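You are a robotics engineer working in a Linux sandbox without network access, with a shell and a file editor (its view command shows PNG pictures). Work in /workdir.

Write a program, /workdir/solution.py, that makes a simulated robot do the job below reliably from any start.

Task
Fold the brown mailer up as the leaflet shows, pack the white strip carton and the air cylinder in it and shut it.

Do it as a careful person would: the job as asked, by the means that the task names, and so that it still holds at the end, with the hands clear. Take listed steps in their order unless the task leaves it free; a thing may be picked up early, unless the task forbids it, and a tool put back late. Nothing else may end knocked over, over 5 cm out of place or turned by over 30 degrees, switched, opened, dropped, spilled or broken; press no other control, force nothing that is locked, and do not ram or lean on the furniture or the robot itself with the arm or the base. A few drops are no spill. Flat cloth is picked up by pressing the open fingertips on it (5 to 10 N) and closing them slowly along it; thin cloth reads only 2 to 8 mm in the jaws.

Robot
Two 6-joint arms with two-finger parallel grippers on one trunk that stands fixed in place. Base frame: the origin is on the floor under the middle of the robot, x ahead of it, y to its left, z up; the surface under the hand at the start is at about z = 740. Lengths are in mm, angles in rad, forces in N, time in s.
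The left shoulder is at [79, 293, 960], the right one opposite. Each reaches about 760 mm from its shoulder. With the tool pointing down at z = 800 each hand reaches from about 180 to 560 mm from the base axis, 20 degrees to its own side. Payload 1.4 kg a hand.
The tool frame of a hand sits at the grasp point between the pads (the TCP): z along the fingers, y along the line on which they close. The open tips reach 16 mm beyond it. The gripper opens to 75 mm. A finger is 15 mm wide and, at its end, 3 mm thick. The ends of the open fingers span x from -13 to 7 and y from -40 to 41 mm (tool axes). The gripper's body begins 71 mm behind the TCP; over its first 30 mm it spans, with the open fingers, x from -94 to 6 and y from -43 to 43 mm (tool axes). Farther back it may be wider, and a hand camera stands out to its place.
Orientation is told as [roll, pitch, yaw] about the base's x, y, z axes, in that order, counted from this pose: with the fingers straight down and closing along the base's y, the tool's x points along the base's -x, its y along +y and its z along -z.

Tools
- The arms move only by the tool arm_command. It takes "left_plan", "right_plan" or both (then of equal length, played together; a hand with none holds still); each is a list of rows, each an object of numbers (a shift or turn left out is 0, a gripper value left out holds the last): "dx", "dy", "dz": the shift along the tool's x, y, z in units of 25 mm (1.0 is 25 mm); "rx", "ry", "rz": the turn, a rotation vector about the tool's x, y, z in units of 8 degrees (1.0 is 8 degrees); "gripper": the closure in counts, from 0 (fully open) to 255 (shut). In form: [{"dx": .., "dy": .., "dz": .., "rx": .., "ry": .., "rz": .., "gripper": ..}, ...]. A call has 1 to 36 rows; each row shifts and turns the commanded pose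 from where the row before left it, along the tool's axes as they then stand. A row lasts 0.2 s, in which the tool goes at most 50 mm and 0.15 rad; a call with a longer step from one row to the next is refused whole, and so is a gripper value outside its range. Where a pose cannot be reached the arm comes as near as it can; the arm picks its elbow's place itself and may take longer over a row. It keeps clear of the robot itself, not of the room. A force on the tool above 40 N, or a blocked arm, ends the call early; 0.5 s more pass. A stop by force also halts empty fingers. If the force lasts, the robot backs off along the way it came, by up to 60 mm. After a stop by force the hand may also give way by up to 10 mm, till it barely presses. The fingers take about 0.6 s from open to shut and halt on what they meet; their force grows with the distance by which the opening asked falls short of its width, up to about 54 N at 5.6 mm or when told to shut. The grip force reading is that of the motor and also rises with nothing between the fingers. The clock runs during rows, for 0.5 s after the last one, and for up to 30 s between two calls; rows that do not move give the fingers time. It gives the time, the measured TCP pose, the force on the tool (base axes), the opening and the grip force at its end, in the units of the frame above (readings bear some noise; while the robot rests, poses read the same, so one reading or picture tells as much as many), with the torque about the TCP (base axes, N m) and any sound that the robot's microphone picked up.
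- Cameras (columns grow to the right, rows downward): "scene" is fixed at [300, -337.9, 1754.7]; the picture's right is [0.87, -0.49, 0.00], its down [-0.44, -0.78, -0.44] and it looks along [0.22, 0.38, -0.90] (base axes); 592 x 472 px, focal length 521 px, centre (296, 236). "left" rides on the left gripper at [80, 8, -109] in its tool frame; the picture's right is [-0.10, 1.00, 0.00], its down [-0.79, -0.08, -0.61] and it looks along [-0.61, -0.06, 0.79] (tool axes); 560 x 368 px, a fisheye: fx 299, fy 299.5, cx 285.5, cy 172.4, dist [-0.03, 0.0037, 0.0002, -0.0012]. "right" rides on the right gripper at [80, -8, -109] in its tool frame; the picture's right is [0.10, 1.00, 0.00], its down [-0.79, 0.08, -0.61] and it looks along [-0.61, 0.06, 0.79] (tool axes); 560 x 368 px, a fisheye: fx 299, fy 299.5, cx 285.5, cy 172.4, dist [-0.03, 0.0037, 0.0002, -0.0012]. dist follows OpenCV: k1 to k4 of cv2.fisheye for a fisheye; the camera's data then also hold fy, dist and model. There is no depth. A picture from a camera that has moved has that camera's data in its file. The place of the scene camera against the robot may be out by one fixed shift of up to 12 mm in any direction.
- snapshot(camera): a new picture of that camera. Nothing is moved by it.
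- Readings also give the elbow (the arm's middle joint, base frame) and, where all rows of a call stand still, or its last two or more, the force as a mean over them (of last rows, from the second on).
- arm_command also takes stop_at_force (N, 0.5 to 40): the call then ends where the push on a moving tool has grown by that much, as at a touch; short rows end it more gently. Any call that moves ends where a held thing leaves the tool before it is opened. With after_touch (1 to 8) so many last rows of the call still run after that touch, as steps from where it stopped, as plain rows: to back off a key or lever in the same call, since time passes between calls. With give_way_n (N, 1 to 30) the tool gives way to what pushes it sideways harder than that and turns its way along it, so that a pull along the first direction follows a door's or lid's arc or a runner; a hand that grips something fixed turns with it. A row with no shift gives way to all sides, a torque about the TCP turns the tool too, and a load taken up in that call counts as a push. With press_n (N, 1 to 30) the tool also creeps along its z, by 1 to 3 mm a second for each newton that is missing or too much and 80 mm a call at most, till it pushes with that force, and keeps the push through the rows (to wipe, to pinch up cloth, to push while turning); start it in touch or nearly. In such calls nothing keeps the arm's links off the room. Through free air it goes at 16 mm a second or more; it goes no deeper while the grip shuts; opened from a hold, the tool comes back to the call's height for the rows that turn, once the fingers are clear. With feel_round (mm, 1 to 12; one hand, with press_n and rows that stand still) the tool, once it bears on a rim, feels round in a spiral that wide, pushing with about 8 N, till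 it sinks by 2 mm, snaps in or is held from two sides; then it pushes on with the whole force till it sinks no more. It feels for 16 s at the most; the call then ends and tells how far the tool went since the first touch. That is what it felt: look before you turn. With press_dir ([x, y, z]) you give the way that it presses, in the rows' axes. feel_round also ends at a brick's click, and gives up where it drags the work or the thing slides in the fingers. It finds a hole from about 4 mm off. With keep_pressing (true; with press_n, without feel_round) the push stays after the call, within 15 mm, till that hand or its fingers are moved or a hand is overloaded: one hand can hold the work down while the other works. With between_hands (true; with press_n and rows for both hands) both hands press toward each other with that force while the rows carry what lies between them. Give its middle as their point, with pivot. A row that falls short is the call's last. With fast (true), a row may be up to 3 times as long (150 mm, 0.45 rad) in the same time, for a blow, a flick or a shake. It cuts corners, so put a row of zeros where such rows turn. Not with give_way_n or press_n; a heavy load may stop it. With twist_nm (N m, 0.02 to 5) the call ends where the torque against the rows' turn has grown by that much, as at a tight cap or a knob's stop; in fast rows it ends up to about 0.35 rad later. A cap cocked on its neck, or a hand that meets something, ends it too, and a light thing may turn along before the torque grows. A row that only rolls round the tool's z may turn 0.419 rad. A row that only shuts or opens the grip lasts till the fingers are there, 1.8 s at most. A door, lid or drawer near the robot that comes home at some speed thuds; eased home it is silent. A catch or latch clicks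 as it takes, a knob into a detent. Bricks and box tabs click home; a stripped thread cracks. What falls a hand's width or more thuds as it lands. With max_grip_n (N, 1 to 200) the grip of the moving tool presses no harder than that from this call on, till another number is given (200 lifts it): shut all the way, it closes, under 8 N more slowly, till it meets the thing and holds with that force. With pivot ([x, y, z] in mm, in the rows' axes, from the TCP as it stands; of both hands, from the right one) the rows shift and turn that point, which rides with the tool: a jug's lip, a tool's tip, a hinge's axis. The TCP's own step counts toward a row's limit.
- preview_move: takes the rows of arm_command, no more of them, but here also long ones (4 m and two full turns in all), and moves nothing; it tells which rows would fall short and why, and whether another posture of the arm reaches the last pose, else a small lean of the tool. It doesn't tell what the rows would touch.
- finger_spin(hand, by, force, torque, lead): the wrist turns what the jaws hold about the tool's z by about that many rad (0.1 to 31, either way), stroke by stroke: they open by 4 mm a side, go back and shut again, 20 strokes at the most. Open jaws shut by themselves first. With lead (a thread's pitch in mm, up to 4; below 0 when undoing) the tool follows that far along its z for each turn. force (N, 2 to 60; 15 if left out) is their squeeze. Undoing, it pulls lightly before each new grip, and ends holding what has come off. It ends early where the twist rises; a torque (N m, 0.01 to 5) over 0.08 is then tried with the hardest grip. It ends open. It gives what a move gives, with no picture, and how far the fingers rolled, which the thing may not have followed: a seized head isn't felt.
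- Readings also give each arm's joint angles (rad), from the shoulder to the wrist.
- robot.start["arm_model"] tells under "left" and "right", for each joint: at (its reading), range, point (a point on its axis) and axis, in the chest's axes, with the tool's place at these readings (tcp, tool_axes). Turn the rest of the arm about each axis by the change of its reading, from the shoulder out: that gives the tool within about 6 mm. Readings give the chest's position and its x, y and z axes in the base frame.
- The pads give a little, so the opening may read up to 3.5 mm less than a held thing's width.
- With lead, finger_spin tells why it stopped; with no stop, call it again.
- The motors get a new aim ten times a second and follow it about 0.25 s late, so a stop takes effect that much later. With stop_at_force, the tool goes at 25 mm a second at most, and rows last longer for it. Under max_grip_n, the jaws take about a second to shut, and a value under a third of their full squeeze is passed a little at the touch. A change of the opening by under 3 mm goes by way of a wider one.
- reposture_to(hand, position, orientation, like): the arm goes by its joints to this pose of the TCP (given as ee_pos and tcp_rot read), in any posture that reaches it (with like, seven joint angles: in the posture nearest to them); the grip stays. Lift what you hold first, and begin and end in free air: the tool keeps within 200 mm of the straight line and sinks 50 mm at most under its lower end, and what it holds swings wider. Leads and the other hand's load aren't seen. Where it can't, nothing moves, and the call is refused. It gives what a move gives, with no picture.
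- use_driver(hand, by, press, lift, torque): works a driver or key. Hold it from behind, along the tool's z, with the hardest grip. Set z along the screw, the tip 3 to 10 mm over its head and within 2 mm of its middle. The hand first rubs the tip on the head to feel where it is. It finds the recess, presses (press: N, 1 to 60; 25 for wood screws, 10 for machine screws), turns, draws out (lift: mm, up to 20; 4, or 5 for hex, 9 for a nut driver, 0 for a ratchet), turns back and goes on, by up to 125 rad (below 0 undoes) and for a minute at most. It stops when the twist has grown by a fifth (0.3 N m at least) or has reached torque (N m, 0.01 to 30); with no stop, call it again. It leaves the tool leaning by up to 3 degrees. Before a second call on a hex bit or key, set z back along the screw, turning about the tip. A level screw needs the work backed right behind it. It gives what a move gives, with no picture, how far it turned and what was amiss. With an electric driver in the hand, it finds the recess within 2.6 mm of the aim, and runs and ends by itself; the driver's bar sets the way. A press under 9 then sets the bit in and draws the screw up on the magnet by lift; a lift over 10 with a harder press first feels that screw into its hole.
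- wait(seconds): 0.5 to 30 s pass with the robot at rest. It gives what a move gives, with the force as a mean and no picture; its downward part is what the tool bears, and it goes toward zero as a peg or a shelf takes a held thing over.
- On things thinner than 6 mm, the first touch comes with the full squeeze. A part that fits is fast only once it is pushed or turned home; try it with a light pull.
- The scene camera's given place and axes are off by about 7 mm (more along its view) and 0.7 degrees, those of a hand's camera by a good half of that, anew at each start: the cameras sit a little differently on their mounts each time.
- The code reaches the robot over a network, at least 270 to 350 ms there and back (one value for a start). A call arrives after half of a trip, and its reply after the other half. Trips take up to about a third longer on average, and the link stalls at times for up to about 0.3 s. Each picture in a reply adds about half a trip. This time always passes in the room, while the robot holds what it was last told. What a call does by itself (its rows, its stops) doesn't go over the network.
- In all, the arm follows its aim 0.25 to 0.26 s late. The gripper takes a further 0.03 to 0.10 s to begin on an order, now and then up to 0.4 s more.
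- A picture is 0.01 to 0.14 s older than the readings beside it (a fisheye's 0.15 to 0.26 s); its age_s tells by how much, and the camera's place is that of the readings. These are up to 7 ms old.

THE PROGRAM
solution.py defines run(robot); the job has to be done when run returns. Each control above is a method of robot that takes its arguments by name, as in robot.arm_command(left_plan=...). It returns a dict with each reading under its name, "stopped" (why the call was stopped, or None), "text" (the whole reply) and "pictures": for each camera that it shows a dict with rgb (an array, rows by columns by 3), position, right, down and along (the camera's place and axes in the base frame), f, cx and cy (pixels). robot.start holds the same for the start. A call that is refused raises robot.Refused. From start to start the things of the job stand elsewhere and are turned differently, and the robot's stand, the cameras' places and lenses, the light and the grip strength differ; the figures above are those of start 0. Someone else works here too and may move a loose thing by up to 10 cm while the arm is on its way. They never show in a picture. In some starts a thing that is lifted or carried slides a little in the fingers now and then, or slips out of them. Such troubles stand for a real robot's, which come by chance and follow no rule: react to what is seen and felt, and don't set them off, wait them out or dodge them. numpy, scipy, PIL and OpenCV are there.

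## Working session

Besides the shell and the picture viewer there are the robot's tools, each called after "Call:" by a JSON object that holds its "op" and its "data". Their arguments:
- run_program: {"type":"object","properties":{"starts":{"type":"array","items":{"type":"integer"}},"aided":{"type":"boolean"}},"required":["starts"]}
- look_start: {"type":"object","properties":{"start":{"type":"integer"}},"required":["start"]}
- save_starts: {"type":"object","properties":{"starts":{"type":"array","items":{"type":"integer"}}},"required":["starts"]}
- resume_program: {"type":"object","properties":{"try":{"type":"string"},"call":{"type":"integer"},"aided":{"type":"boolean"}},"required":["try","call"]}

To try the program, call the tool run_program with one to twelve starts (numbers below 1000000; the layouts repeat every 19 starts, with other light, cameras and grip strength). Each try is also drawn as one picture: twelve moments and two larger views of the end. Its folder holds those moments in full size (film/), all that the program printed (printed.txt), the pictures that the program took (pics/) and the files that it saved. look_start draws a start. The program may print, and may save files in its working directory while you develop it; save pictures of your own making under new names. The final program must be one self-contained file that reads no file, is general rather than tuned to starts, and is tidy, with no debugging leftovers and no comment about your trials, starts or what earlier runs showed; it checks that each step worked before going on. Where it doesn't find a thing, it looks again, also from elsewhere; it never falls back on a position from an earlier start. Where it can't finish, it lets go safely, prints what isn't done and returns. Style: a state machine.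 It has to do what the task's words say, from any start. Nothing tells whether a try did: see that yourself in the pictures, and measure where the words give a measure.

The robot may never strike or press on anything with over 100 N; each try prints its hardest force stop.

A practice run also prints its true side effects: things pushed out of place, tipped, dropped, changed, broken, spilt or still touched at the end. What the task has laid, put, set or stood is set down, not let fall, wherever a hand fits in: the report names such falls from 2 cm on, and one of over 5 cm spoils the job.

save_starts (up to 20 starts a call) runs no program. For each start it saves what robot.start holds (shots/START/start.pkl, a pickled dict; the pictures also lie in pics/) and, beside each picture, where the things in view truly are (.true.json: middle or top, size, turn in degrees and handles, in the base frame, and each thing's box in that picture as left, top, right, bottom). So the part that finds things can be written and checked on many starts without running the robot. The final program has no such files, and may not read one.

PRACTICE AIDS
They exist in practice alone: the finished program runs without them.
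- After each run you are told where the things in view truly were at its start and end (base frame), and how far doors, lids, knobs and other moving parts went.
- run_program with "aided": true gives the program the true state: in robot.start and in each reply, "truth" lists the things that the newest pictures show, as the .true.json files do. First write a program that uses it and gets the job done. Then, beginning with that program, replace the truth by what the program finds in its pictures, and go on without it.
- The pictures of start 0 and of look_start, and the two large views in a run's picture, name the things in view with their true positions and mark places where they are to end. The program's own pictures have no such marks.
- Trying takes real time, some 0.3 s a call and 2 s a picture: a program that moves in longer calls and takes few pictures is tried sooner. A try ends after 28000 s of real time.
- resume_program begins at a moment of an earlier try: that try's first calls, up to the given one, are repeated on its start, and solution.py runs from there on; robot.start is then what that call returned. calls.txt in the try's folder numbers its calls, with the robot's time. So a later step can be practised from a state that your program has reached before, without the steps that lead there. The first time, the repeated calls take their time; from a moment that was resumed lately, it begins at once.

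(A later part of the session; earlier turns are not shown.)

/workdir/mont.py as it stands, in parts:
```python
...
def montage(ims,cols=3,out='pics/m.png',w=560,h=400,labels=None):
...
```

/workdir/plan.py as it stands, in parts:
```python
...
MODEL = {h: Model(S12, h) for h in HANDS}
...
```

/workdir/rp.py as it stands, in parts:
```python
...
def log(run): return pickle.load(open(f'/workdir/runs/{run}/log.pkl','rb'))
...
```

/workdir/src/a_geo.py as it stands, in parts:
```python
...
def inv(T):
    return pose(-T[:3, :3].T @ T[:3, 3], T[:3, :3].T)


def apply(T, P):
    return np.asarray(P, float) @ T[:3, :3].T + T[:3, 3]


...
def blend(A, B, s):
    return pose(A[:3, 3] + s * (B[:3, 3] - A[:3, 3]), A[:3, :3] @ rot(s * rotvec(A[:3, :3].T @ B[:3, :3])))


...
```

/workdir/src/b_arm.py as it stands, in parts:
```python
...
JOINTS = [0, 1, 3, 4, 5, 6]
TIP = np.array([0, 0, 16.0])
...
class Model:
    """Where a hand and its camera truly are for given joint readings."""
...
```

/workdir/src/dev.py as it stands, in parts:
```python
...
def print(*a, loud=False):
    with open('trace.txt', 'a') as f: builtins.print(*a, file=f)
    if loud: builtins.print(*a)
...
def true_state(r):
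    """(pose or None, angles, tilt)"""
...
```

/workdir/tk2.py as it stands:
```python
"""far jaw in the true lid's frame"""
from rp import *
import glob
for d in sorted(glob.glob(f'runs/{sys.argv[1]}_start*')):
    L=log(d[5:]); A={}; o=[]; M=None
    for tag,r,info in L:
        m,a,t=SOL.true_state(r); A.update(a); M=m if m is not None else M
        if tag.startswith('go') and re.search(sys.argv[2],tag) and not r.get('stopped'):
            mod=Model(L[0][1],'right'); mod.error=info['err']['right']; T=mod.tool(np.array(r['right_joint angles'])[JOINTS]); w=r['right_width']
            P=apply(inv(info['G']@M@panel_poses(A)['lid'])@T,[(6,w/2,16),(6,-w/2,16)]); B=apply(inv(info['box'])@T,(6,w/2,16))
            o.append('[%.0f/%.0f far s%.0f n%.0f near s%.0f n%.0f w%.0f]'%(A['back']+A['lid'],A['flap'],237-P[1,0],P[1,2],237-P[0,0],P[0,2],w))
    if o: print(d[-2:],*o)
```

```bash
cd /workdir && python3 tk2.py 059 'tuck:1[69]' | sed 's/far //g; s/near /, /g'
```

```text
60 [153/105 s18 n0 , s5 n21 w24] [158/97 s15 n1 , s3 n22 w24] [162/94 s14 n1 , s2 n21 w24] [163/94 s13 n0 , s2 n21 w24]
62 [148/120 s24 n-1 , s13 n21 w24] [154/118 s23 n-1 , s12 n21 w24] [159/117 s23 n-0 , s12 n22 w24] [161/117 s22 n0 , s12 n22 w24]
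65 [154/110 s21 n-1 , s8 n19 w24] [159/105 s19 n-2 , s7 n18 w24] [162/104 s19 n-1 , s6 n20 w24] [164/100 s16 n-2 , s4 n19 w24]
66 [140/138 s32 n-0 , s25 n23 w24] [147/138 s31 n-0 , s24 n23 w24] [154/137 s31 n0 , s23 n23 w24] [160/136 s31 n1 , s21 n23 w24]
67 [147/129 s26 n-1 , s15 n21 w25] [152/127 s24 n-1 , s14 n23 w25] [157/126 s24 n-0 , s14 n23 w25] [160/125 s25 n-1 , s14 n22 w25]
70 [138/135 s29 n0 , s23 n24 w25] [145/135 s29 n0 , s23 n24 w25] [156/132 s30 n1 , s21 n24 w25] [159/131 s30 n1 , s20 n23 w25]
71 [154/108 s20 n-0 , s7 n21 w25] [159/103 s18 n-0 , s5 n21 w25] [162/98 s16 n-1 , s4 n21 w25] [162/94 s12 n-0 , s1 n21 w24]
72 [137/140 s32 n1 , s26 n25 w25] [144/140 s32 n0 , s26 n25 w25] [154/138 s32 n1 , s24 n25 w25] [159/138 s32 n1 , s23 n24 w25]
73 [136/144 s36 n1 , s31 n25 w24] [143/144 s35 n1 , s30 n25 w24] [152/144 s37 n1 , s30 n24 w25] [159/143 s37 n-0 , s28 n23 w25]
74 [134/145 s35 n2 , s31 n27 w25] [141/142 s35 n2 , s30 n29 w28] [151/148 s38 n1 , s31 n23 w23] [156/149 s37 n1 , s30 n22 w22]
75 [153/115 s23 n-0 , s10 n20 w24] [157/110 s20 n-0 , s8 n21 w24] [161/108 s19 n0 , s8 n21 w24] [163/107 s18 n1 , s7 n22 w24]
```

```bash
cd /workdir && cat > wg.py <<'E'
from rp import *
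import glob
for d in sorted(glob.glob(f'runs/{sys.argv[1]}_start*')):
    L=log(d[5:]); A={}; mx={'left':0,'right':0}; rest=None; w={}
    for tag,r,info in L:
        m,a,t=SOL.true_state(r); A.update(a)
        for h in mx:
            if A.get(h+' wing',0)>mx[h]: mx[h]=A[h+' wing']; w[h]=r[h+'_width']
        if 'bend_flap' in tag and rest is None: rest=(A['left wing'],A['right wing'])
    if rest: print(d[-2:],'max %.0f %.0f'%(mx['left'],mx['right']),'w %.1f %.1f'%(w['left'],w['right']),'rest %.0f %.0f'%rest)
E
python3 wg.py 059; python3 wg.py 058; grep -E "tuck:" runs/058_start52/trace.txt runs/058_start38/trace.txt runs/058_start43/trace.txt | cut -c16-170 | grep -v scene
```

```text
60 max 150 149 w 24.0 23.4 rest 88 88
62 max 147 147 w 24.3 23.8 rest 86 87
65 max 150 148 w 23.7 24.1 rest 86 88
66 max 151 147 w 23.9 24.1 rest 90 87
67 max 151 150 w 23.9 23.7 rest 89 87
70 max 153 149 w 23.2 23.8 rest 89 88
71 max 150 145 w 24.1 23.4 rest 89 86
72 max 148 148 w 24.1 23.6 rest 88 87
73 max 150 151 w 23.5 24.1 rest 89 89
74 max 152 148 w 24.5 24.1 rest 88 88
75 max 152 144 w 23.9 23.7 rest 90 85
38 max 137 137 w 28.7 29.2 rest 81 80
39 max 141 138 w 29.0 29.2 rest 83 81
40 max 137 139 w 29.1 29.0 rest 81 82
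42 max 142 139 w 29.1 28.6 rest 83 79
43 max 138 138 w 28.7 29.2 rest 81 81
44 max 149 139 w 19.7 26.7 rest 80 80
45 max 137 138 w 29.3 28.8 rest 81 81
46 max 141 140 w 28.8 29.2 rest 84 83
50 max 139 136 w 29.2 29.3 rest 82 80
52 max 139 134 w 29.1 28.8 rest 82 79
2/trace.txt:tuck: lid and flap are not between the jaws
2/trace.txt:tuck: the card is not in the left hand
2/trace.txt:tuck: the card is not in the left hand
2/trace.txt:tuck: the card is not in the left hand
2/trace.txt:561 tuck:12 r(-9,0,113)d(35,7,42)F(5,1,6)w28g6 M(386,29,-2.3 t1 z1) flap=138 Lw=81 lid=28 Ri=96 Rt=84 Rw=81
2/trace.txt:563 tuck:15 r(-15,0,102)d(17,13,37)F(-3,-1,7)w28 M(374,32,-6.0) flap=141 LFe=90 Lw=87 lid=40 RFe=90 Ri=95 Rw=87
2/trace.txt:564 tuck:17 r(-18,0,80)d(2,13,17)F(-1,0,4)w28 flap=134 Lw=88 lid=68 Rw=88
2/trace.txt:566 tuck:20 r(-20,0,74)d(-0,-2,-1)F(0,0,3)w46 M(375,26,-4.7) flap=90 Lw=89 lid=86 Ro=90 Rw=89
2/trace.txt:568 tuck:23 r(-24,-0,62)d(-6,-8,-3)F(-0,-3,12)w64 M(365,22,-5.7) flap=84 lid=95
2/trace.txt:570 tuck:25
2/trace.txt:571 tuck:26 r(-24,-0,94)d(-1,-4,-5)F(2,3,-2)w64
2/trace.txt:572 tuck:27
2/trace.txt:575 tuck:29 #71 right
2/trace.txt:576 tuck:29 #72 left B=87 flap=84 F=84 lid=95
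8/trace.txt:tuck: lid and flap are not between the jaws
8/trace.txt:419 tuck:12 r(-9,0,113)d(34,8,44)F(4,-0,6)w24g6 M(381,12,-3.4) flap=137 Lo=90 Lw=81 lid=27 Ri=99 Rt=82 Rw=81
8/trace.txt:421 tuck:15 r(-15,0,102)d(31,10,55)F(-1,-4,10)w24g5 M(373,14,-6.3) flap=145 Lt=83 Lw=82 lid=28 Ri=98 Rt=81 Rw=83
8/trace.txt:422 tuck:17 r(-18,0,80)d(15,14,54)F(-1,-0,-0)w23 M(373,15,-5.8) flap=138 LFe=90 Lt=82 Lw=88 lid=46 Rw=88 stopped: stopped in row 2 (right hand)
8/trace.txt:423 tuck:17 r(-18,0,80)d(13,17,51)F(-1,-0,-0)w23 M(372,18,-5.3) flap=137 lid=47 stopped: stopped in row 9 (right hand): the held thing left the
8/trace.txt:424 tuck:17 r(-18,0,80)d(2,9,12)F(1,3,3)w24g4 M(381,8,-4.9) flap=131 Lw=89 lid=74 RFe=90 Rw=89
8/trace.txt:426 tuck:20 r(-20,0,74)d(1,-3,-2)F(-3,-2,2)w41 M(382,2,-4.0) flap=89 lid=88 Ri=98
8/trace.txt:428 tuck:23 r(-24,0,62)d(-5,-11,-4)F(-2,-3,15)w64 M(382,1,-3.0) flap=84 lid=95 Ro=90
8/trace.txt:430 tuck:25 Ri=99
8/trace.txt:431 tuck:26 r(-24,0,94)d(-1,-6,-9)F(-0,1,-0)w64 flap=85 lid=94
8/trace.txt:432 tuck:27
8/trace.txt:435 tuck:29 #55 right
8/trace.txt:436 tuck:29 #56 left M(382,1,-3.2) B=87 flap=85 F=84 lid=94
3/trace.txt:422 tuck:12 r(-9,0,113)d(36,6,45)F(4,0,6)w26g5 M(396,22,-3.0) flap=142 Lt=79 Lw=82 lid=27 Rw=82
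3/trace.txt:424 tuck:15 r(-15,0,102)d(11,9,21)F(-1,0,4)w25g5 flap=134 LFe=90 Lw=88 lid=53 RFe=90 Rw=88
3/trace.txt:425 tuck:17 r(-18,-0,80)d(5,8,14)F(-0,0,3)w25g4 M(402,21,-4.0) flap=127 Lw=89 lid=74
3/trace.txt:427 tuck:20 r(-20,0,74)d(0,-3,-3)F(-0,-1,2)w43 M(403,17,-3.3) flap=87 F=83 lid=90 Ro=90 Rw=89
3/trace.txt:429 tuck:23 r(-24,-0,62)d(-1,-9,-2)F(0,-0,10)w64 M(402,15,-3.0) flap=83 Li=101 lid=96
3/trace.txt:431 tuck:25
3/trace.txt:432 tuck:26 r(-24,0,94)d(1,-3,-4)F(1,1,-1)w64
3/trace.txt:433 tuck:27
3/trace.txt:436 tuck:29 #54 right
3/trace.txt:437 tuck:29 #55 left B=86 flap=83 F=83 lid=96
```

```bash
cd /workdir && python3 -c "
from rp import *
L=log('059_start66')
for k in range(356,382): print(L[k][0], list(L[k][1].get('pictures',{})), '%.1f'%L[k][1]['time_s'])
"; sed -n 1,175p src/d_see.py
```

```text
go 356 bend_flap:3 [] 952.5
go 357 bend_flap:4 [] 954.2
go 358 bend_flap:10 [] 961.3
go 359 take_wedg:4 [] 965.8
go 360 take_wedg:5 [] 967.8
go 361 take_wedg:6 [] 969.4
go 362 take_wedg:7 [] 974.7
go 363 take_wedg:9 [] 976.8
go 364 take_wedg:9 [] 979.2
go 365 take_wedg:9 [] 980.4
go 366 take_wedg:9 [] 982.5
snap 367 take_wedg:10 ['scene'] 982.5
go 368 tuck:16 [] 986.6
snap 369 tuck:17 ['scene'] 986.6
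go 370 tuck:19 [] 988.8
go 371 tuck:19 [] 990.5
go 372 tuck:19 [] 991.9
snap 373 tuck:24 ['scene'] 991.9
go 374 tuck:26 [] 994.4
snap 375 tuck:27 ['scene'] 994.4
go 376 tuck:29 [] 997.6
go 377 tuck:30 [] 1008.4
go 378 tuck:31 [] 1011.5
go 379 tuck:32 [] 1017.4
go 380 rise:7 [] 1021.6
snap 381 see:3 ['scene'] 1021.6


# ---------------------------------------------------------------- the pictures

DESK = np.array([(x, y, TABLE) for x, y in [(260, -330), (420, -330), (570, -330), (570, 0), (570, 380), (420, 380), (260, 380), (260, 0)]])
FINGER_ENDS = np.array([[6, 39.3, 15.5], [6, -39.3, 15.5]])
HAND_BALLS = [(0, 38, 10, 12), (0, -38, 10, 12), (-15, 40, -22, 30), (-15, -40, -22, 30), (-15, 25, -65, 38), (-15, -25, -65, 38), (-68, 25, -65, 42),
              (-68, -25, -65, 42), (-45, 0, -120, 42), (-45, 0, -170, 42), (5, 0, -120, 16), (30, 0, -120, 16), (55, 0, -120, 16), (83, 0, -118, 27)]
HAND_SKIN = np.array([np.add(ball[:3], ball[3] * d) for ball in HAND_BALLS for d in np.vstack([np.eye(3), -np.eye(3)])])
# What is printed on each item's top: its size, its blue patches and its dark patches (x0, x1, y0, y1, depth of shade).
PRINTS = {'carton': ((148, 42), [(-75, -52, -23, 23, 1)],
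                     [(-75, -52, -23, 23, .3), (-44, 67, 4, 14, .8), (-44, 26, -13, -7, .3), (35, 64, -17, -3, .8)]),
          'cylinder': ((90, 30), [(-33, -25, -4, 4, 1), (25, 33, -4, 4, 1)],
                       [(-46, 46, -16, 16, .2), (-20, 20, -7, 7, 0), (-17, 17, -4, 4, .35), (-46, -38, -16, 16, 1), (38, 46, -16, 16, 1)])}


def make_rims(step=6):
    """Points along the outline of each panel as the blank lies flat: panel number, place and outward normal."""
    rims = []
    for k, (_, _, _, outline) in enumerate(PANELS.values()):
        corners = np.c_[outline, np.zeros(len(outline))]
        for a, b in zip(corners, np.roll(corners, -1, axis=0)):
            count = round(np.linalg.norm(b - a) / step)
            rims += [(k, a + (b - a) * (i + .5) / count, np.cross(unit(b - a), (0, 0, 1))) for i in range(count) if count > 1]
    return [np.array(column) for column in zip(*rims)]


RIM_PANEL, RIM_POINT, RIM_NORMAL = make_rims()


def placed(box, angles, panels, points):
    """Where points of the flat blank come to be, each on its panel."""
    T = (box @ np.array(list(panel_poses(angles).values())))[panels]
    return np.einsum('nij,nj->ni', T[:, :3, :3], points) + T[:, :3, 3]


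def sample(image, uv):
    uv = uv.astype(np.float32)
    return cv2.remap(image, uv[..., 0], uv[..., 1], cv2.INTER_LINEAR)


def white(pixels):
    """The colour of the bright pixels that are least brown."""
    pixels = pixels[pixels[:, 0] > .6 * np.percentile(pixels[:, 0], 85)]
    warmth = np.log(pixels[:, 0] / pixels[:, 2])
    return np.median(pixels[warmth < np.percentile(warmth, 10) + .12], axis=0).astype(np.float32)


def likeness(image, pattern, least):
    """Normalised correlation at each place, in which a contrast below `least` counts for little."""
    pattern = pattern - pattern.mean()
    mean = cv2.blur(image, pattern.shape[::-1])
    spread = np.maximum(cv2.blur(image * image, pattern.shape[::-1]) - mean * mean, 0) + least ** 2
    return np.maximum(cv2.filter2D(image, -1, pattern), 0) / np.sqrt(spread * pattern.size * (pattern ** 2).sum())


def paint(size, patches, grain):
    x, y = np.meshgrid(*[(np.arange(4 * n) + .5 - 2 * n) * grain / 4 for n in 2 * (np.array(size) / grain / 2).astype(int) + 1])
    image = np.zeros(x.shape, np.float32)
    for x0, x1, y0, y1, shade in patches:
        image[(x0 < x) & (x < x1) & (y0 < y) & (y < y1)] = shade
    return cv2.resize(cv2.GaussianBlur(image, (0, 0), 6 / grain), None, fx=.25, fy=.25, interpolation=cv2.INTER_AREA)


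class View:
    """A picture with its camera's pose. `card` is 1 where card shows, -1 where none does and 0 where that can't be told."""

    def __init__(self, picture, T, limbs):
        self.picture, self.T, self.shape = picture, T, picture['rgb'].shape[:2]
        hidden = np.zeros(self.shape, np.uint8)
        for *centre, radius in limbs:
            P = apply(inv(T), centre)
            if P[2] > 1.5 * radius:
                cv2.circle(hidden, lens(picture, P).astype(int).tolist(), int(picture['f'] * (radius + 6) / P[2]), 1, -1)
        self.free = hidden == 0
        rgb = picture['rgb'].astype(np.float32) + 1
        desk, whole = rgb[(self.fill([self.pixels(DESK)]) > 0) & self.free], white(rgb.reshape(-1, 3))
        desk = white(desk) if len(desk) > 5000 else whole
        self.rgb = rgb / (desk if desk[0] / desk[2] < 1.2 * whole[0] / whole[2] else whole) + .04
        self.warmth = np.log(self.rgb[..., 0] / self.rgb[..., 2])
        card = np.clip((cv2.GaussianBlur(self.warmth, (0, 0), .7) - .2) / .12, -1, 1)
        self.card = card * (self.free & np.where(card > 0, self.rgb[..., 0] > .2, self.rgb.max(-1) > .5))

    def pixels(self, P):
        return lens(self.picture, apply(inv(self.T), P))

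    def fill(self, polygons):
        mask = np.zeros(self.shape, np.uint8)
        for uv in polygons:
            cv2.fillPoly(mask, [np.clip(uv * 16, -1e5, 1e5).astype(np.int32)], 1, shift=4)
        return mask

    def cover(self, box, angles):
        """The mailer's silhouette."""
        uv = self.pixels(placed(box, angles, OUTLINE_PANEL, OUTLINE_POINT))
        return self.fill(np.split(uv, np.flatnonzero(np.diff(OUTLINE_PANEL)) + 1))

    def rim(self, box, angles):
        """The points that make up the silhouette: their panels, places, pixels and outward normals in the picture."""
        at = lambda shift: self.pixels(placed(box, angles, RIM_PANEL, RIM_POINT + shift))
        uv = at(0)
        normal = (at(np.cross(RIM_NORMAL, (0, 0, 1))) - uv) @ [[0, -1], [1, 0]]
        normal *= (np.sign(((at(RIM_NORMAL) - uv) * normal).sum(1)) / (np.linalg.norm(normal, axis=1) + 1e-9))[:, None]
        face = (((at((0, 0, CARD)) - uv) * normal).sum(1) > 0)[:, None] * np.array([0, 0, CARD])
        uv = at(face)
        covered = sample(self.cover(box, angles), uv[:, None] + normal[:, None] * np.array([-4, 2.5, 5])[:, None])
        keep = (covered == (1, 0, 0)).all(1)
        return RIM_PANEL[keep], (RIM_POINT + face)[keep], uv[keep], normal[keep]

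    def shown(self, box, angles):
        """The share of the silhouette that no arm hides."""
        return sample(np.uint8(self.free), self.rim(box, angles)[2][None]).mean()

    def edges(self, box, angles, reach):
        """The same, with the pixels at which the card is seen to end, up to `reach` pixels away."""
        panels, points, uv, normal = self.rim(box, angles)
        if not len(uv):
            return panels, points, uv, normal
        steps = np.arange(-reach - 4, reach + 4.1, .5)
        line = uv[:, None] + normal[:, None] * steps[:, None]
        card, blue = sample(self.card, line), sample(np.ascontiguousarray(self.rgb[..., 2]), line)
        drop = ndimage.correlate1d(card, np.r_[np.ones(6), 0, -np.ones(6)] / 12)[:, 8:-8]
        i, j = np.arange(len(uv)), (drop - .1 * np.abs(steps[8:-8]) / reach).argmax(1) + 8
        rise = np.maximum(np.diff(blue[i[:, None], j[:, None] + np.arange(-5, 6)]), 0) ** 2
        found = uv + normal * (steps[j] + rise @ np.arange(-2.25, 2.3, .5) / (rise.sum(1) + 1e-9))[:, None]
        keep = (card[i, j - 5] > .5) & (card[i, j + 5] < -.5) & (blue[i, j + 5] > 1.15 * blue[i, j - 5])
        return panels[keep], points[keep], found[keep], normal[keep]

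    def search(self, layers, score, centre, reach, yaws, grain):
        """The pose on a level plane, near the centre, at which the score of the turned top view is highest."""
        half = int((reach + 80) / grain)
        steps = np.arange(-2 * half, 2 * half + 1) * grain / 2
        uv = self.pixels(np.dstack([*np.meshgrid(steps, steps), np.zeros((len(steps),) * 2)]) + centre)
        tops = [cv2.GaussianBlur(sample(layer.astype(np.float32), uv), (0, 0), .8) for layer in layers]
        near = np.hypot(*np.meshgrid(steps[::2], steps[::2])) < reach
        best = []
        for yaw in yaws:
            turn = 2 * rz(yaw)[:2, :2]
            warp = np.c_[turn, 2 * half - turn @ (half, half)]
            scores = near * score(*[cv2.warpAffine(top, warp, near.shape, flags=cv2.WARP_INVERSE_MAP | cv2.INTER_LINEAR) for top in tops])
            _, value, _, at = cv2.minMaxLoc(scores)
            best.append((value, *(centre + rz(yaw) @ np.r_[np.subtract(at, half), 0] * grain)[:2], yaw))
        value, x, y, yaw = max(best)
        return value, on_table(x, y, yaw)

    def find_blank(self, grain=6):
        """The flat blank's rough pose, or None."""
        shape = np.zeros((91, 111), np.uint8)
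        for _, _, _, outline in PANELS.values():
            cv2.fillPoly(shape, [(16 * (np.array(outline) / grain + (55, 45))).astype(np.int32)], 1, shift=4)
        pattern = 2 * shape.astype(np.float32) - cv2.dilate(shape, np.ones((9, 9)))
        score = lambda card: cv2.filter2D(card, -1, pattern / np.abs(pattern).sum(), borderType=cv2.BORDER_CONSTANT)
        value, T = self.search([self.card], score, (380, 0, TABLE), 480, range(0, 360, 4), grain)
        return T if value > .55 else None

    def find_item(self, name, near, reach, level=0):
        """How well the item's print is matched near a point of the table, and at which pose."""
        size, blue, dark = PRINTS[name]
        layers = [np.clip(-self.warmth - .08, 0, .6) * self.free, np.clip(1.2 - self.rgb[..., 2], 0, 1) * self.free]
        def best(centre, reach, yaws, grain):
            patterns = [paint(size, patches, grain) for patches in (blue, dark)]
            score = lambda a, b: np.sqrt(likeness(a, patterns[0], .03) * likeness(b, patterns[1], .05))
            return self.search(layers, score, (*centre[:2], TABLE + level + ITEMS[name][2]), reach, yaws, grain)
        T = best(near, reach, range(0, 360, 10), 3)[1]
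        return best(T[:3, 3], 26, yaw_of(T) + np.arange(-7.5, 7.6, 1.5), 1.25)

    def bare(self):
        """Where the picture shows bare table."""
        light = cv2.GaussianBlur(self.rgb.mean(-1), (0, 0), 1)
        rough = cv2.morphologyEx(light, cv2.MORPH_GRADIENT, np.ones((3, 3)))
        return ndimage.median_filter(self.free & (light > .6) & (rough < .07) & (cv2.blur(np.ptp(self.rgb, axis=-1), (3, 3)) < .12), 3)

    def finger_end(self, uv):
        """The pixel at which the dark finger ends that is expected near uv, or None."""
        x0, y0, zoom = int(uv[0]) - 28, int(uv[1]) - 24, 4
```

```bash
cd /workdir && grep -n "==\|TROUBLE" runs/059_start68/trace.txt | sed -n 1,200p | grep -A14 "pack carton" | head -24 | cut -c1-200; awk '/== [0-9]+ pack carton/{f=1} f' runs/059_start68/trace.txt | head -60 | cut -c1-190
```

```text
391:== 311 pack carton t=847 03:23:40
416:== 332 pack carton t=900 03:24:20
436:TROUBLE 347 pack carton the carton lies out of reach [('pack', 1605), ('transfer', 1163), ('pick', 1127)]
442:== 350 pack carton t=950 03:25:19
443:== 350 pack cylinder t=950 03:25:19
447:TROUBLE 353 pack cylinder a pose is out of the left arm's reach (row 1 (row 1: the arm would meet the robot's body; short by 3 [('pack', 1600), ('ready', 1433), ('move', 940)]
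459:== 362 pack cylinder t=974 03:25:33
463:TROUBLE 365 pack cylinder a pose is out of the left arm's reach (row 1 (row 1: the arm would meet the robot's body; short by 3 [('pack', 1600), ('ready', 1433), ('move', 940)]
475:== 374 pack cylinder t=997 03:25:47
479:TROUBLE 377 pack cylinder a pose is out of the left arm's reach (row 1 (row 1: the arm would meet the robot's body; short by 3 [('pack', 1600), ('ready', 1433), ('move', 940)]
491:== 386 pack cylinder t=1019 03:26:02
495:TROUBLE 389 pack cylinder a pose is out of the left arm's reach (row 1 (row 1: the arm would meet the robot's body; short by 3 [('pack', 1600), ('ready', 1433), ('move', 940)]
507:== 398 pack cylinder t=1042 03:26:17
511:TROUBLE 401 pack cylinder a pose is out of the left arm's reach (row 1 (row 1: the arm would meet the robot's body; short by 3 [('pack', 1600), ('ready', 1433), ('move', 940)]
523:== 410 pack cylinder t=1066 03:26:33
527:TROUBLE 413 pack cylinder a pose is out of the left arm's reach (row 1 (row 1: the arm would meet the robot's body; short by 3 [('pack', 1600), ('ready', 1433), ('move', 940)]
539:== 422 pack cylinder t=1089 03:26:47
543:TROUBLE 425 pack cylinder a pose is out of the left arm's reach (row 1 (row 1: the arm would meet the robot's body; short by 3 [('pack', 1600), ('ready', 1433), ('move', 940)]
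== 311 pack carton t=847 03:23:40
312 anchor:6 left(-0.5,0.7,-0.6) t=855.7
313 anchor:6 right(0.2,0.2,-0.5) t=856.8
314 pick:8 r(10,-384,100)d(1,1,-1)F(0,-0,0)w75 B=84 F=84 lid=6
315 look_at:2 #36 right
   item carton 0.82 (452,-419,128) err(-0.5,2.1,0.7)
316 pick:18 r(17,-398,7)d(2,1,1)F(0,1,0)w75
317 pick:19 r(17,-398,7)d(1,1,0)F(1,0,1)w45
318 transfer:9 r(17,-398,92)d(-6,2,-6)F(-2,1,-2)w45
319 transfer:10 r(-10,-230,98)d(-5,-4,-4)F(2,-0,-1)w45 Ri=100 Rt=79
320 transfer:11 r(7,-53,27)d(-2,-1,-2)F(-1,-1,0)w45 B=84
321 set_down:3 r(7,-53,13)d(-2,-2,0)F(2,2,2)w45 M(405,20,1.0)
322 set_down:4 r(7,-53,13)d(0,-1,1)F(-1,-0,0)w53
323 set_down:5 r(7,-53,108)d(-0,-2,-3)F(0,0,-0)w53
324 pack:13 r(-29,0,95)d(0,-2,0)F(-3,-5,-1)w0 LBe=90
325 pack:14 r(-29,0,12)d(0,0,2)F(-3,-5,1)w0 Lw=1
326 pack:15 r(-15,0,12)d(-4,1,3)F(-2,-1,2)w44 M(397,24,4.0) F=83
327 pack:16 r(-12,0,95)d(-3,-1,-4)F(1,1,-2)w0
328 pack:18 r(-10,-45,110)d(-2,0,-2)F(4,4,0)w75 Lw=1
329 look_at:2 #37 right M(397,24,4.1) RBe=90 RFe=90 Ro=90
   item carton 0.79 (429,23,-89) err(2.0,4.5,-1.3)
330 pack:20 r(-40,-170,120)d(0,2,-1)F(3,3,-1)w0 M(397,24,4.0) LBe=90 LFe=90 Li=102 Lo=90
331 rise:7 l(-45,200,130)d(-1,0,-1)F(-1,1,0)w0 r(-45,-200,130)d(-0,0,-2)F(-2,0,-1)w0
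332 see:3 #38 scene
   see 0.92 4401 M(390,27,3.9) err(-2.3,2.0,0.2)
== 332 pack carton t=900 03:24:20
333 rise:7 l(-45,200,130)d(-1,-0,1)F(3,-1,1)w0 r(-45,-200,130)d(-1,-0,-1)F(-2,-2,1)w0
334 anchor:6 left(-0.8,-1.3,0.3) t=905.0
335 anchor:6 right(-0.5,-0.8,-0.5) t=906.1
336 pick:8 r(37,-52,100)d(9,-0,13)F(0,-1,2)w75 M(387,111,22.0) Rw=-4
337 look_at:2 #39 right lid=6
   item carton 0.56 (435,133,-53) err(-7.0,24.1,17.2)
338 stand_asi:9 l(-45,200,260)d(0,1,-3)F(-0,-0,-1)w0 M(387,111,22.0 t0 z1) B=84 flap=-1 F=83
339 stand_asi:10 l(-63,388,305)d(-0,-0,-1)F(-2,-2,-3)w75 LBe=90 lid=7
340 stand_asi:9 r(37,-52,260)d(-0,-2,-3)F(-3,-4,-2)w75 M(372,115,16.4) Lw=1 Rw=-1
341 stand_asi:10 r(-198,-555,305)d(-2,-0,1)F(-1,3,-4)w75 M(372,115,16.0) LBe=90 LFe=90 Li=102 Lo=90
342 overview:12 #40 scene
   item carton 0.79 (400,120,-74) err(-0.3,0.8,0.7)
343 pick:8 r(30,26,100)d(0,-3,1)F(3,2,0)w75 M(376,128,22.0 t4 z4) F=83 lid=4 RFe=90 Ri=100 Ro=90 Rt=79 Rw=-1
344 look_at:2 #41 right RBe=90
   item carton 0.57 (404,142,-70) err(-6.3,2.7,0.2)
345 stand_asi:9 r(30,26,260)d(-0,-1,-2)F(5,5,3)w75 M(376,128,22.0) Lw=1 lid=5
346 stand_asi:10 r(-198,-555,305)d(-1,-0,-1)F(-0,-2,1)w75 LBe=90 LFe=90 Li=102 Lo=90 Lt=77
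347 overview:12 #42 scene
   item carton 0.79 (404,134,-70) err(0.6,1.1,0.2)
TROUBLE 347 pack carton the carton lies out of reach [('pack', 1605), ('transfer', 1163), ('pick', 1127)]
pack carton: the carton lies out of reach
348 anchor:6 left(0.6,0.1,-0.4) t=948.9
349 anchor:6 right(-0.7,-0.2,-1.5) t=950.0
350 see:3 #43 scene
   see 0.87 4849 M(369,129,21.7) err(-2.9,0.4,-0.1)
== 350 pack carton t=950 03:25:19
== 350 pack cylinder t=950 03:25:19
351 rise:7 l(-45,200,130)d(10,11,19)F(1,0,0)w75 r(-45,-200,130)d(-22,-24,12)F(-5,-0,-1)w75 RBe=90 RFe=90 Ri=100 Ro=90 Rt=79 Rw=-1 left hand out of reach, approached as far as the arm can: ro
352 rise:7 l(-45,200,130)d(10,11,19)F(2,0,0)w75 r(-45,-200,130)d(-3,-1,0)F(-5,0,0)w75 left hand out of reach, approached as far as the arm can: row 1 (row 1: the arm would meet the robot's b
353 ready:5 l(-45,270,130)d(10,-59,19)F(1,1,2)w75 left hand out of reach, approached as far as the arm can: row 1 (row 1: the arm would meet the robot's body; short by 33.0 mm and 0.052 rad)
TROUBLE 353 pack cylinder a pose is out of the left arm's reach (row 1 (row 1: the arm would meet the robot's body; short by 3 [('pack', 1600), ('ready', 1433), ('move', 940)]
pack cylinder: a pose is out of the left arm's reach (row 1 (row 1: the arm would meet the robot's body; short by 33.0 mm and 0.052 rad))
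354 let_go:6 l(-35,211,149)d(0,-0,0)F(1,2,-1)w75
355 let_go:6 r(-57,-215,171)d(-2,0,-4)F(-1,0,-1)w75
```

```bash
cd /workdir && grep -n "==" runs/059_start71/trace.txt | head -4; awk '/== [0-9]+ clear_table/{f=1} /== [0-9]+ turn_blank/{f=0} f' runs/059_start71/trace.txt | cut -c1-170 | head -40; awk '/== [0-9]+ pack carton/{f=1} /== [0-9]+ pack cylinder/{f=0} f' runs/059_start71/trace.txt | cut -c1-170 | head -30; python3 -c "
from rp import *
L=log('059_start71'); last=None
for k,(tag,r,info) in enumerate(L):
    for t in r.get('truth',[]):
        if 'gauge' in t['name'] and 'red' in t['name']:
            s=(t['name'],[round(v) for v in t['centre']],t.get('tilt'))
            if s!=last: print(k,tag,s); last=s
"; sed -n 175,337p src/d_see.py | grep -n "def \|^class" 
```

```text
1:== 0 survey t=0 03:05:43
41:== 35 clear_table t=73 03:08:35
57:== 47 turn_blank t=135 03:11:00
65:== 53 turn_blank t=150 03:11:22
== 35 clear_table t=73 03:08:35
36 overview:12 #15 scene
   item carton 0.88 (675,-378,52) err(4.0,2.1,0.6)
37 overview:12 #16 scene
   item cylinder 0.91 (410,358,-119) err(-9.3,-1.0,-0.4)
38 pick:8 l(-140,246,100)d(-3,-1,2)F(-2,1,0)w75 M(404,7,-27.3)
39 look_at:2 #17 left
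   item cylinder 0.92 (409,360,-119) err(-10.5,-2.2,-0.4)
40 pick:18 l(-140,314,7)d(-0,0,2)F(1,0,1)w75
41 pick:19 l(-140,314,7)d(-1,-0,-0)F(-1,-0,-0)w31
42 transfer:9 l(-140,314,42)d(-3,-1,-5)F(-0,0,-2)w31
43 transfer:10 l(15,354,42)d(-6,-0,-1)F(5,2,-2)w31
44 transfer:11 l(15,354,21)d(-4,0,0)F(3,3,-1)w31
45 set_down:3 l(15,354,7)d(-8,-3,-1)F(-5,-3,2)w31
46 set_down:4 l(15,354,7)d(-3,-1,-1)F(2,1,0)w62
47 set_down:5 l(15,354,102)d(-4,-1,-5)F(1,1,-2)w62
== 317 pack carton t=837 03:23:03
318 anchor:6 left(0.1,0.2,-0.7) t=844.5
319 anchor:6 right(-0.6,0.8,-1.0) t=845.6
320 pick:8 r(202,-453,100)d(1,-0,1)F(-2,2,0)w75 F=84 lid=6
321 look_at:2 #34 right
   item carton 0.87 (674,-384,52) err(-0.8,-0.8,0.6)
322 pick:18 r(278,-390,7)d(1,-2,5)F(0,-1,0)w67 M(415,-0,-1.0) B=84
323 pick:19 r(278,-390,7)d(1,-1,3)F(-2,1,0)w47
324 transfer:9 r(278,-390,42)d(-8,1,-17)F(8,-3,-2)w47
325 transfer:10 r(-10,-230,48)d(-4,-3,-5)F(2,-1,-1)w47 M(415,0,-1.0) RBe=90 RFe=90 Ri=100 Ro=90 Rt=80
326 transfer:11 r(7,-0,27)d(-4,-5,-4)F(-0,-1,1)w46 M(415,0,-0.9) B=84 F=84 lid=6
327 set_down:3 r(7,-0,13)d(-3,-5,1)F(-2,-2,4)w46 M(417,1,-0.9) LFe=90
328 set_down:4 r(7,-0,13)d(0,-1,4)F(-1,-1,0)w52 Lt=79
329 set_down:5 r(7,-0,108)d(-0,-2,-4)F(-0,-1,-1)w52 M(417,1,-1.0)
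330 pack:13 r(-29,0,95)d(1,-1,1)F(-3,-5,-0)w0 M(417,1,-0.9) LFe=90 Lo=90
331 pack:14 r(-29,0,12)d(0,1,2)F(-1,0,2)w0 LBe=90 RBe=90
332 pack:15 r(-15,0,12)d(-4,-0,3)F(-1,-2,-0)w44 M(410,5,2.2) F=83 Li=101 Rt=79
333 pack:16 r(-12,0,95)d(-1,-1,-3)F(-2,-1,-2)w0 M(410,5,2.1) lid=6
334 pack:18 r(-10,-45,110)d(-2,2,-2)F(4,4,0)w75 Lw=1
335 look_at:2 #35 right
   item carton 0.71 (430,10,90) err(1.9,-1.9,0.1)
336 pack:20 r(-40,-170,120)d(-0,1,-1)F(1,3,0)w0 M(410,5,2.0) LBe=90 LFe=90 Li=101 Lo=90
337 rise:7 l(-45,200,130)d(0,-0,0)F(-1,0,-0)w0 r(-45,-200,130)d(-0,-0,-1)F(-1,0,-0)w0
338 see:3 #36 scene
   see 0.87 7081 M(396,13,2.3) err(-1.1,-1.2,0.4)
== 338 pack carton t=904 03:24:30
0 start ('red plug gauge', [532, -508, 782], 0)
419 go 419 stand_asi:10 ('red plug gauge', [536, -459, 750], 90)
16:def make_outlines(step=30):
25:def settle(views, state, size, coarse=True):
32:        def overlap(v):
46:        def misfit(v):
61:def sighting(view, box):
81:class Eyes:
84:    def __init__(self, arms):
90:    def note_room(self, room):
95:    def clear(self, P, margin=0):
99:    def risk(self, way):
104:    def limbs(self, hand):
110:    def shade(self, balls):
116:    def look(self, camera):
125:    def calibrate(self, box, scene, shots):
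135:        def unpack(u):
138:        def misfit(u):
```

```bash
cd /workdir && sed -n 255,292p src/d_see.py; cat ck.py; python3 -c "
from rp import *
L=log('059_start71')
for k,(tag,r,info) in enumerate(L):
    if r.get('pictures') and k>30: print(k,tag,list(r['pictures']),[ (t['name'][:12],[round(v) for v in t['centre']]) for t in r.get('truth',[]) if 'gauge' in t['name'] or 'bottle' in t['name']])
" | tail -22; ls runs/059_start71/pics | tail -12
```

```text
class Eyes:
    """Takes pictures and finds out where the cameras and hands truly are."""

    def __init__(self, arms):
        self.arms = arms
        self.scene = cam_pose(arms.robot.start['pictures']['scene'])
        self.clutter = self.room = False
        self.wide = None

    def note_room(self, room):
        """Adds pixels of the scene camera that show the table, or the flat things of the job."""
        self.room = self.room | room
        self.wide = cv2.distanceTransform(np.uint8(self.room), cv2.DIST_L2, 3)

    def clear(self, P, margin=0):
        """Whether the scene camera has seen past these points, and so many pixels round them."""
        return sample(self.wide, lens(self.arms.robot.start['pictures']['scene'], apply(inv(self.scene), P))[None])[0] > margin + .5

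    def risk(self, way):
        """A cost for how much of a hand would be low over the table where something may stand."""
        P = apply(way.T, HAND_SKIN)
        return .3 * np.clip(TABLE + 110 - P[:, 2], 0, 50) @ ~self.clear(P, 5)

    def limbs(self, hand):
        """Balls that cover an arm."""
        points = self.arms.model[hand].chain.frames(self.arms.joints(hand))[1]
        balls = [(*P, radius) for k, radius in ((1, 55), (2, 62), (3, 62), (4, 55)) for P in np.linspace(points[k], points[k + 1], 9)]
        return balls + [(*apply(self.arms.tool(hand), ball[:3]), ball[3]) for ball in HAND_BALLS]

    def shade(self, balls):
        """The share of the table that these balls hide from the scene camera."""
        eye, balls = self.scene[:3, 3], np.array(balls)
        rays = [unit(np.subtract((x, y, TABLE), eye)) for x in range(200, 601, 25) for y in range(-400, 401, 25)]
        return np.mean([(np.linalg.norm(np.cross(balls[:, :3] - eye, ray), axis=1) < balls[:, 3]).any() for ray in rays])

    def look(self, camera):
        picture = self.arms.robot.snapshot(camera=camera)['pictures'][camera]
        limbs = [ball for h in HANDS if h != camera for ball in self.limbs(h)]
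"""clearances at logged calls: ck.py RUN calls [view]"""
from plan import *
import solution
from mont import montage
L=pickle.load(open(f'runs/{sys.argv[1]}/log.pkl','rb')); sel=eval('['+sys.argv[2]+']'); views=eval(sys.argv[3]) if len(sys.argv)>3 else ((-150,-480,130),)
A={}; M=None; ims=[]; lab=[]
for n,(tag,r,info) in enumerate(L):
    m,a,t=solution.true_state(r); A.update(a); M=m if m is not None else M
    if n in sel:
        Q={};W={}
        for h in HANDS:
            mod=Model(L[0][1],h); mod.error=info['err'][h]; q=np.array(r[h+'_joint angles'])[JOINTS]
            T=inv(info['G'])@mod.tool(q); Q[h]=MODEL[h].chain.ik(T,TIP,q,-9,9)[0]; W[h]=r[h+'_width']
        w={}; report({h:parts(h,Q[h],W[h]) for h in HANDS},boxparts(M,A),w); print(tag,*['%s=%.0f(%s)'%(k,v[0],'/'.join(v[1:])) for k,v in w.items() if v[0]<25])
        for v in views:
            c=M[:3,3]+[0,0,110]; ims.append(draw(scene_items(Q,W,M,A),c+v,c,(450,340),560)); lab.append(tag)
montage(ims,4,w=450,h=340,labels=lab)
122 snap 122 see:3 ['scene'] []
128 snap 128 see:3 ['scene'] []
145 snap 145 see:3 ['scene'] []
161 snap 161 see:3 ['scene'] []
173 snap 173 see:3 ['scene'] []
205 snap 205 see:3 ['scene'] []
253 snap 253 see:3 ['scene'] []
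285 snap 285 see:3 ['scene'] []
317 snap 317 see:3 ['scene'] []
321 snap 321 look_at:2 ['right'] [('red plug gau', [532, -508, 782]), ('green plug g', [532, -578, 782]), ('yellow oil b', [562, -652, 790])]
335 snap 335 look_at:2 ['right'] []
338 snap 338 see:3 ['scene'] []
342 snap 342 look_at:2 ['left'] []
352 snap 352 look_at:2 ['left'] []
355 snap 355 see:3 ['scene'] []
370 snap 370 see:3 ['scene'] []
385 snap 385 see:3 ['scene'] []
400 snap 400 take_wedg:10 ['scene'] []
402 snap 402 tuck:17 ['scene'] []
407 snap 407 tuck:24 ['scene'] []
409 snap 409 tuck:27 ['scene'] []
415 snap 415 see:3 ['scene'] []
426_scene.json
426_scene.png
441_scene.json
441_scene.png
443_scene.json
443_scene.png
448_scene.json
448_scene.png
450_scene.json
450_scene.png
456_scene.json
456_scene.png
```

```bash
cd /workdir && ls runs/059_start71/pics/*.png | tail -14 | xargs -n1 basename | tr '\n' ' '; python3 - <<'E'
from rp import *
from mont import montage
L=log('059_start71')
ims=[L[317][1]['pictures']['scene']['rgb'],L[321][1]['pictures']['right']['rgb'],L[338][1]['pictures']['scene']['rgb']]
montage([np.ascontiguousarray(i) for i in ims],3,w=592,h=472,labels=['317','321','338'])
E
```

```text
357_scene.png 361_right.png 376_right.png 379_scene.png 383_left.png 393_left.png 396_scene.png 411_scene.png 426_scene.png 441_scene.png 443_scene.png 448_scene.png 450_scene.png 456_scene.png 
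```

View /workdir/pics/m.png

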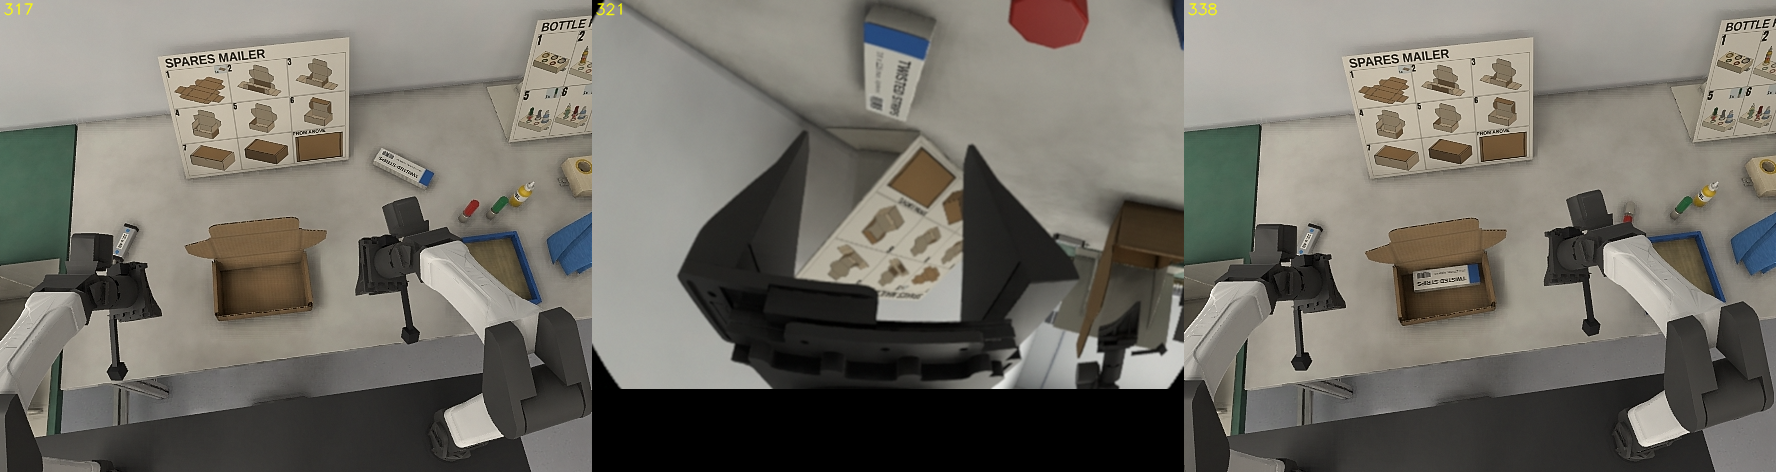

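```bash
cd /workdir && cat q5.py; python3 - <<'E'
from rp import *
L=log('059_start71')
def tool(k):
    tag,r,info=L[k]; mod=Model(L[0][1],'right'); mod.error=info['err']['right']; return inv(info['G'])@mod.tool(np.array(r['right_joint angles'])[JOINTS])
for k in (320,322,323,324,325):
    T=tool(k); print(k,apply(T,TIP).round(),'cam',apply(T,(83,0,-118)).round(),'wrist',apply(T,(-45,0,-170)).round())
for s in np.linspace(0,1,9):
    T=blend(tool(324),tool(325),s); print(s,apply(T,(83,0,-118)).round())
E
```

```text
"""grips over all layouts, with true obstacles"""
from rp import *
import time
RUNS=['057_start19','058_start39','058_start40','057_start22','058_start42','058_start43','057_start25','058_start45','057_start27','057_start28','057_start29','057_start30','058_start50','057_start32','058_start52','057_start34','057_start35','057_start36','057_start37']
def things(i):
    o=[]
    for n,t in truth(i).items():
        if n.startswith('brown') or n in('white strip carton','air cylinder') or 'size' not in t or 'centre' not in t or 'leaflet' in n or 'board' in n: continue
        s=np.array(t['size'],float)/2
        if s.max()>200 or t['centre'][2]<735: continue
        o.append((Hull(boxpts((-s[0],s[0]),(-s[1],s[1]),(-s[2],s[2])),n[:12],8),pose(t['centre'],rz(t.get('yaw',0)))))
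    return o
def setup(run):
    L=log(run); k=[k for k,l in enumerate(L) if l[0].startswith('snap') and 'scene' in l[1]['pictures'] and l[2]['G'] is not None][0]
    j=at(run,k,True); j.eyes.clutter=clutter(run); v=j.eyes.look('scene'); j.overview=lambda: v
    for n in ITEMS: j.find(n)
    return j,L[k][2]['G']
def text(j,n,H,obs,G):
    if H.grip is None: return 'NONE'
    h=ITEM_HAND[n]; g=H.grip; w=g.moved(inv(G)@j.items[n]); q=MODEL[h].solve(w,EASY_JOINTS)[0]
    return 'c%.0f s%.0f t%.0f r%.0f cl%s'%(H.cost,g.P[0],np.degrees(np.arcsin(g.R[0,2])),np.degrees(np.arcsin(g.R[1,2])),nearest(parts(h,q,70),obs)[::2])
if __name__=='__main__':
  for i in eval(sys.argv[1]):
    j,G=setup(RUNS[i]); obs=things(i)
    j.angles.update({'left outer':90}); j.box=on_table(*STRAIGHT)
    for n in ITEMS:
        t=time.time(); D=j.holds(n,[(0,j.box@PACKING[n][0])]); o=[i,n[:3],'direct',text(j,n,D,obs,G)]
        try:
            spot=j.parking(n,Floor.cells(WORK_AREA)); P=j.holds(n,spot); o+=['| park',len(spot),text(j,n,P,obs,G),P.goal[:2,3],round(yaw_of(P.goal))]; j.items[n]=P.goal; o+=['| then c%.0f'%j.holds(n,[(0,j.box@PACKING[n][0])]).cost]
        except Trouble as e: o+=[e]
        print(*o,'%.0fs'%(time.time()-t))
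320 [ 613. -456.  841.] cam [ 510. -568.  884.] wrist [ 522. -501. 1004.]
322 [ 689. -395.  752.] cam [ 587. -508.  793.] wrist [ 599. -442.  914.]
323 [ 689. -394.  750.] cam [ 586. -507.  792.] wrist [ 599. -441.  912.]
324 [ 680. -392.  765.] cam [ 579. -504.  811.] wrist [ 598. -439.  931.]
325 [ 398. -234.  783.] cam [ 388. -384.  828.] wrist [ 369. -322.  951.]
0.0 [ 579. -504.  811.]
0.125 [ 554. -492.  813.]
0.25 [ 529. -479.  816.]
0.375 [ 505. -466.  818.]
0.5 [ 481. -451.  820.]
0.625 [ 457. -436.  823.]
0.75 [ 434. -420.  825.]
0.875 [ 411. -402.  827.]
1.0 [ 388. -384.  828.]
```

```bash
cd /workdir && for s in 62 67; do grep -B5 -A3 "TROUBLE.*turn_blank" runs/059_start$s/trace.txt | cut -c1-260; done; python3 - <<'E'
from rp import *
for run in ('059_start62','059_start67'):
    L=log(run)
    for k,(tag,r,info) in enumerate(L):
        if 'drag' in tag and r.get('stopped'):
            print(r['stopped']); 
            for j in (k-2,k-1,k): print(L[j][0],np.round(L[j][1]['left_joint angles'],2),L[j][1]['left_force'],L[j][1]['left_ee_pos'],L[j][1]['left_elbow'])
print(MODEL['left'].chain.lo,MODEL['left'].chain.hi)
E
```

```text
   see 0.98 38514 M(398,-35,21.0) err(0.4,-1.0,0.3)
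== 69 turn_blank t=200 03:12:28
70 drag:16 l(185,115,13)d(-0,-3,2)F(1,-1,2)w0 r(-90,-127,13)d(0,0,3)F(-1,0,1)w0
71 drag:17 l(185,115,3)d(-3,-1,0)F(3,-1,4)w0 r(-90,-127,3)d(2,0,-0)F(-2,0,4)w0 M(397,-34,21.3)
72 drag:18 l(34,208,3)d(19,-7,-2)F(-2,1,0)w0 r(-23,-154,3)d(3,-1,0)F(3,1,0)w0 M(382,-37,45.5 t0 z1) stopped: stopped in row 13 (left hand): the force on the tool passed its limit at 40 N (the readings are from after the
TROUBLE 72 turn_blank a move was cut short (stopped in row 13 (left hand): the force on the tool passed its limit at 40 N  [('turn_blank', 1239), ('drag', 1226), ('go', 369)]
turn_blank: a move was cut short (stopped in row 13 (left hand): the force on the tool passed its limit at 40 N (the readings are from after the stop); the commanded pose is now the measured one)
73 let_go:6 l(55,200,45)d(-1,1,-5)F(-0,-1,-2)w0 M(382,-37,45.6 t0 z1)
74 let_go:6 r(-23,-155,48)d(-1,-0,-6)F(1,0,-1)w0 M(382,-37,45.5 t0 z1)
   see 0.99 22818 M(395,-153,39.0) err(-0.1,-0.3,0.1)
== 63 turn_blank t=185 03:12:33
64 drag:16 l(185,115,13)d(-2,-0,4)F(-1,2,2)w0 r(-90,-127,13)d(4,1,3)F(3,-1,-1)w0
65 drag:17 l(185,115,3)d(-4,2,1)F(0,1,4)w0 r(-90,-127,3)d(3,1,-0)F(1,-0,4)w0
66 drag:18 l(79,298,3)d(13,-12,-3)F(0,2,0)w0 r(30,-66,3)d(-9,-12,1)F(3,-2,-0)w0 M(370,-89,66.9 t0 z1) stopped: stopped in row 18 (left hand): the force on the tool passed its limit at 40 N (the readings are from after the
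TROUBLE 66 turn_blank a move was cut short (stopped in row 18 (left hand): the force on the tool passed its limit at 40 N  [('turn_blank', 1239), ('drag', 1226), ('go', 369)]
turn_blank: a move was cut short (stopped in row 18 (left hand): the force on the tool passed its limit at 40 N (the readings are from after the stop); the commanded pose is now the measured one)
67 let_go:6 l(93,285,45)d(-2,4,-4)F(-0,2,-2)w0
68 let_go:6 r(20,-78,48)d(-1,2,-5)F(-2,1,-1)w0
stopped in row 13 (left hand): the force on the tool passed its limit at 40 N (the readings are from after the stop); the commanded pose is now the measured one
go 70 drag:16 [0.3 0.8 0.  1.5 0.4 1.5 0.2] [1.4, -0.5, 1.8] [523.7, 132.8, 776.2] [266.0, 233.6, 1138.1]
go 71 drag:17 [0.3 0.8 0.  1.5 0.3 1.5 0.2] [3.0, -0.2, 3.6] [519.9, 133.1, 764.6] [266.4, 230.4, 1134.8]
go 72 drag:18 [0.4 0.7 0.  1.8 0.6 1.5 0.2] [-1.8, 0.4, 0.4] [372.7, 166.0, 756.5] [237.0, 230.9, 1160.1]
stopped in row 18 (left hand): the force on the tool passed its limit at 40 N (the readings are from after the stop); the commanded pose is now the measured one
go 64 drag:16 [0.5 0.8 0.  1.5 0.5 1.5 0.3] [-1.7, 0.9, 1.8] [460.1, 49.2, 775.1] [247.2, 194.3, 1138.5]
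go 65 drag:17 [0.5 0.9 0.  1.5 0.5 1.5 0.3] [-0.4, 1.1, 3.7] [456.9, 49.5, 761.7] [249.8, 192.4, 1133.1]
go 66 drag:18 [0.6 0.6 0.  2.1 0.5 1.5 0.3] [-1.0, 1.9, 0.0] [283.9, 121.3, 757.3] [195.1, 208.9, 1183.3]
[-2.6 -1.5  0.  -1.5  0.  -2.1] [3.  2.1 3.1 1.5 3.1 2.1]
```

```bash
cd /workdir && ls runs/059_start62; cat runs/059_start62/printed.txt | cut -c1-200 | head; grep -n "^7[0-3]\b" runs/059_start62/calls.txt | cut -c1-300; grep -il "hardest" -r runs/059_start62 | head
```

```text
calls.txt
film
film.png
log.pkl
pics
printed.txt
solution.py
trace.txt
TROUBLE 72 turn_blank a move was cut short (stopped in row 13 (left hand): the force on the tool passed its limit at 40 N  [('turn_blank', 1239), ('drag', 1226), ('go', 369)]
TROUBLE 252 roll_side left a move was cut short (stopped in row 8 (left hand): the held thing left the tool; the commanded pose [('roll_side', 1563), ('latch', 1576), ('move', 940)]
TROUBLE 444 wing right the mailer does not look as it should [('wing', 1644), ('review', 1426), ('see', 994)]
END tuck t=1274 ['M(383,24,0.0)', 'LBe=90', 'LFe=90', 'Li=101', 'Lo=90', 'Lt=78', 'Lw=89']
70:70 205.1 s arm_command
71:71 206.7 s arm_command
72:72 210.3 s arm_command
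73:73 212.2 s arm_command
runs/059_start62/log.pkl
```

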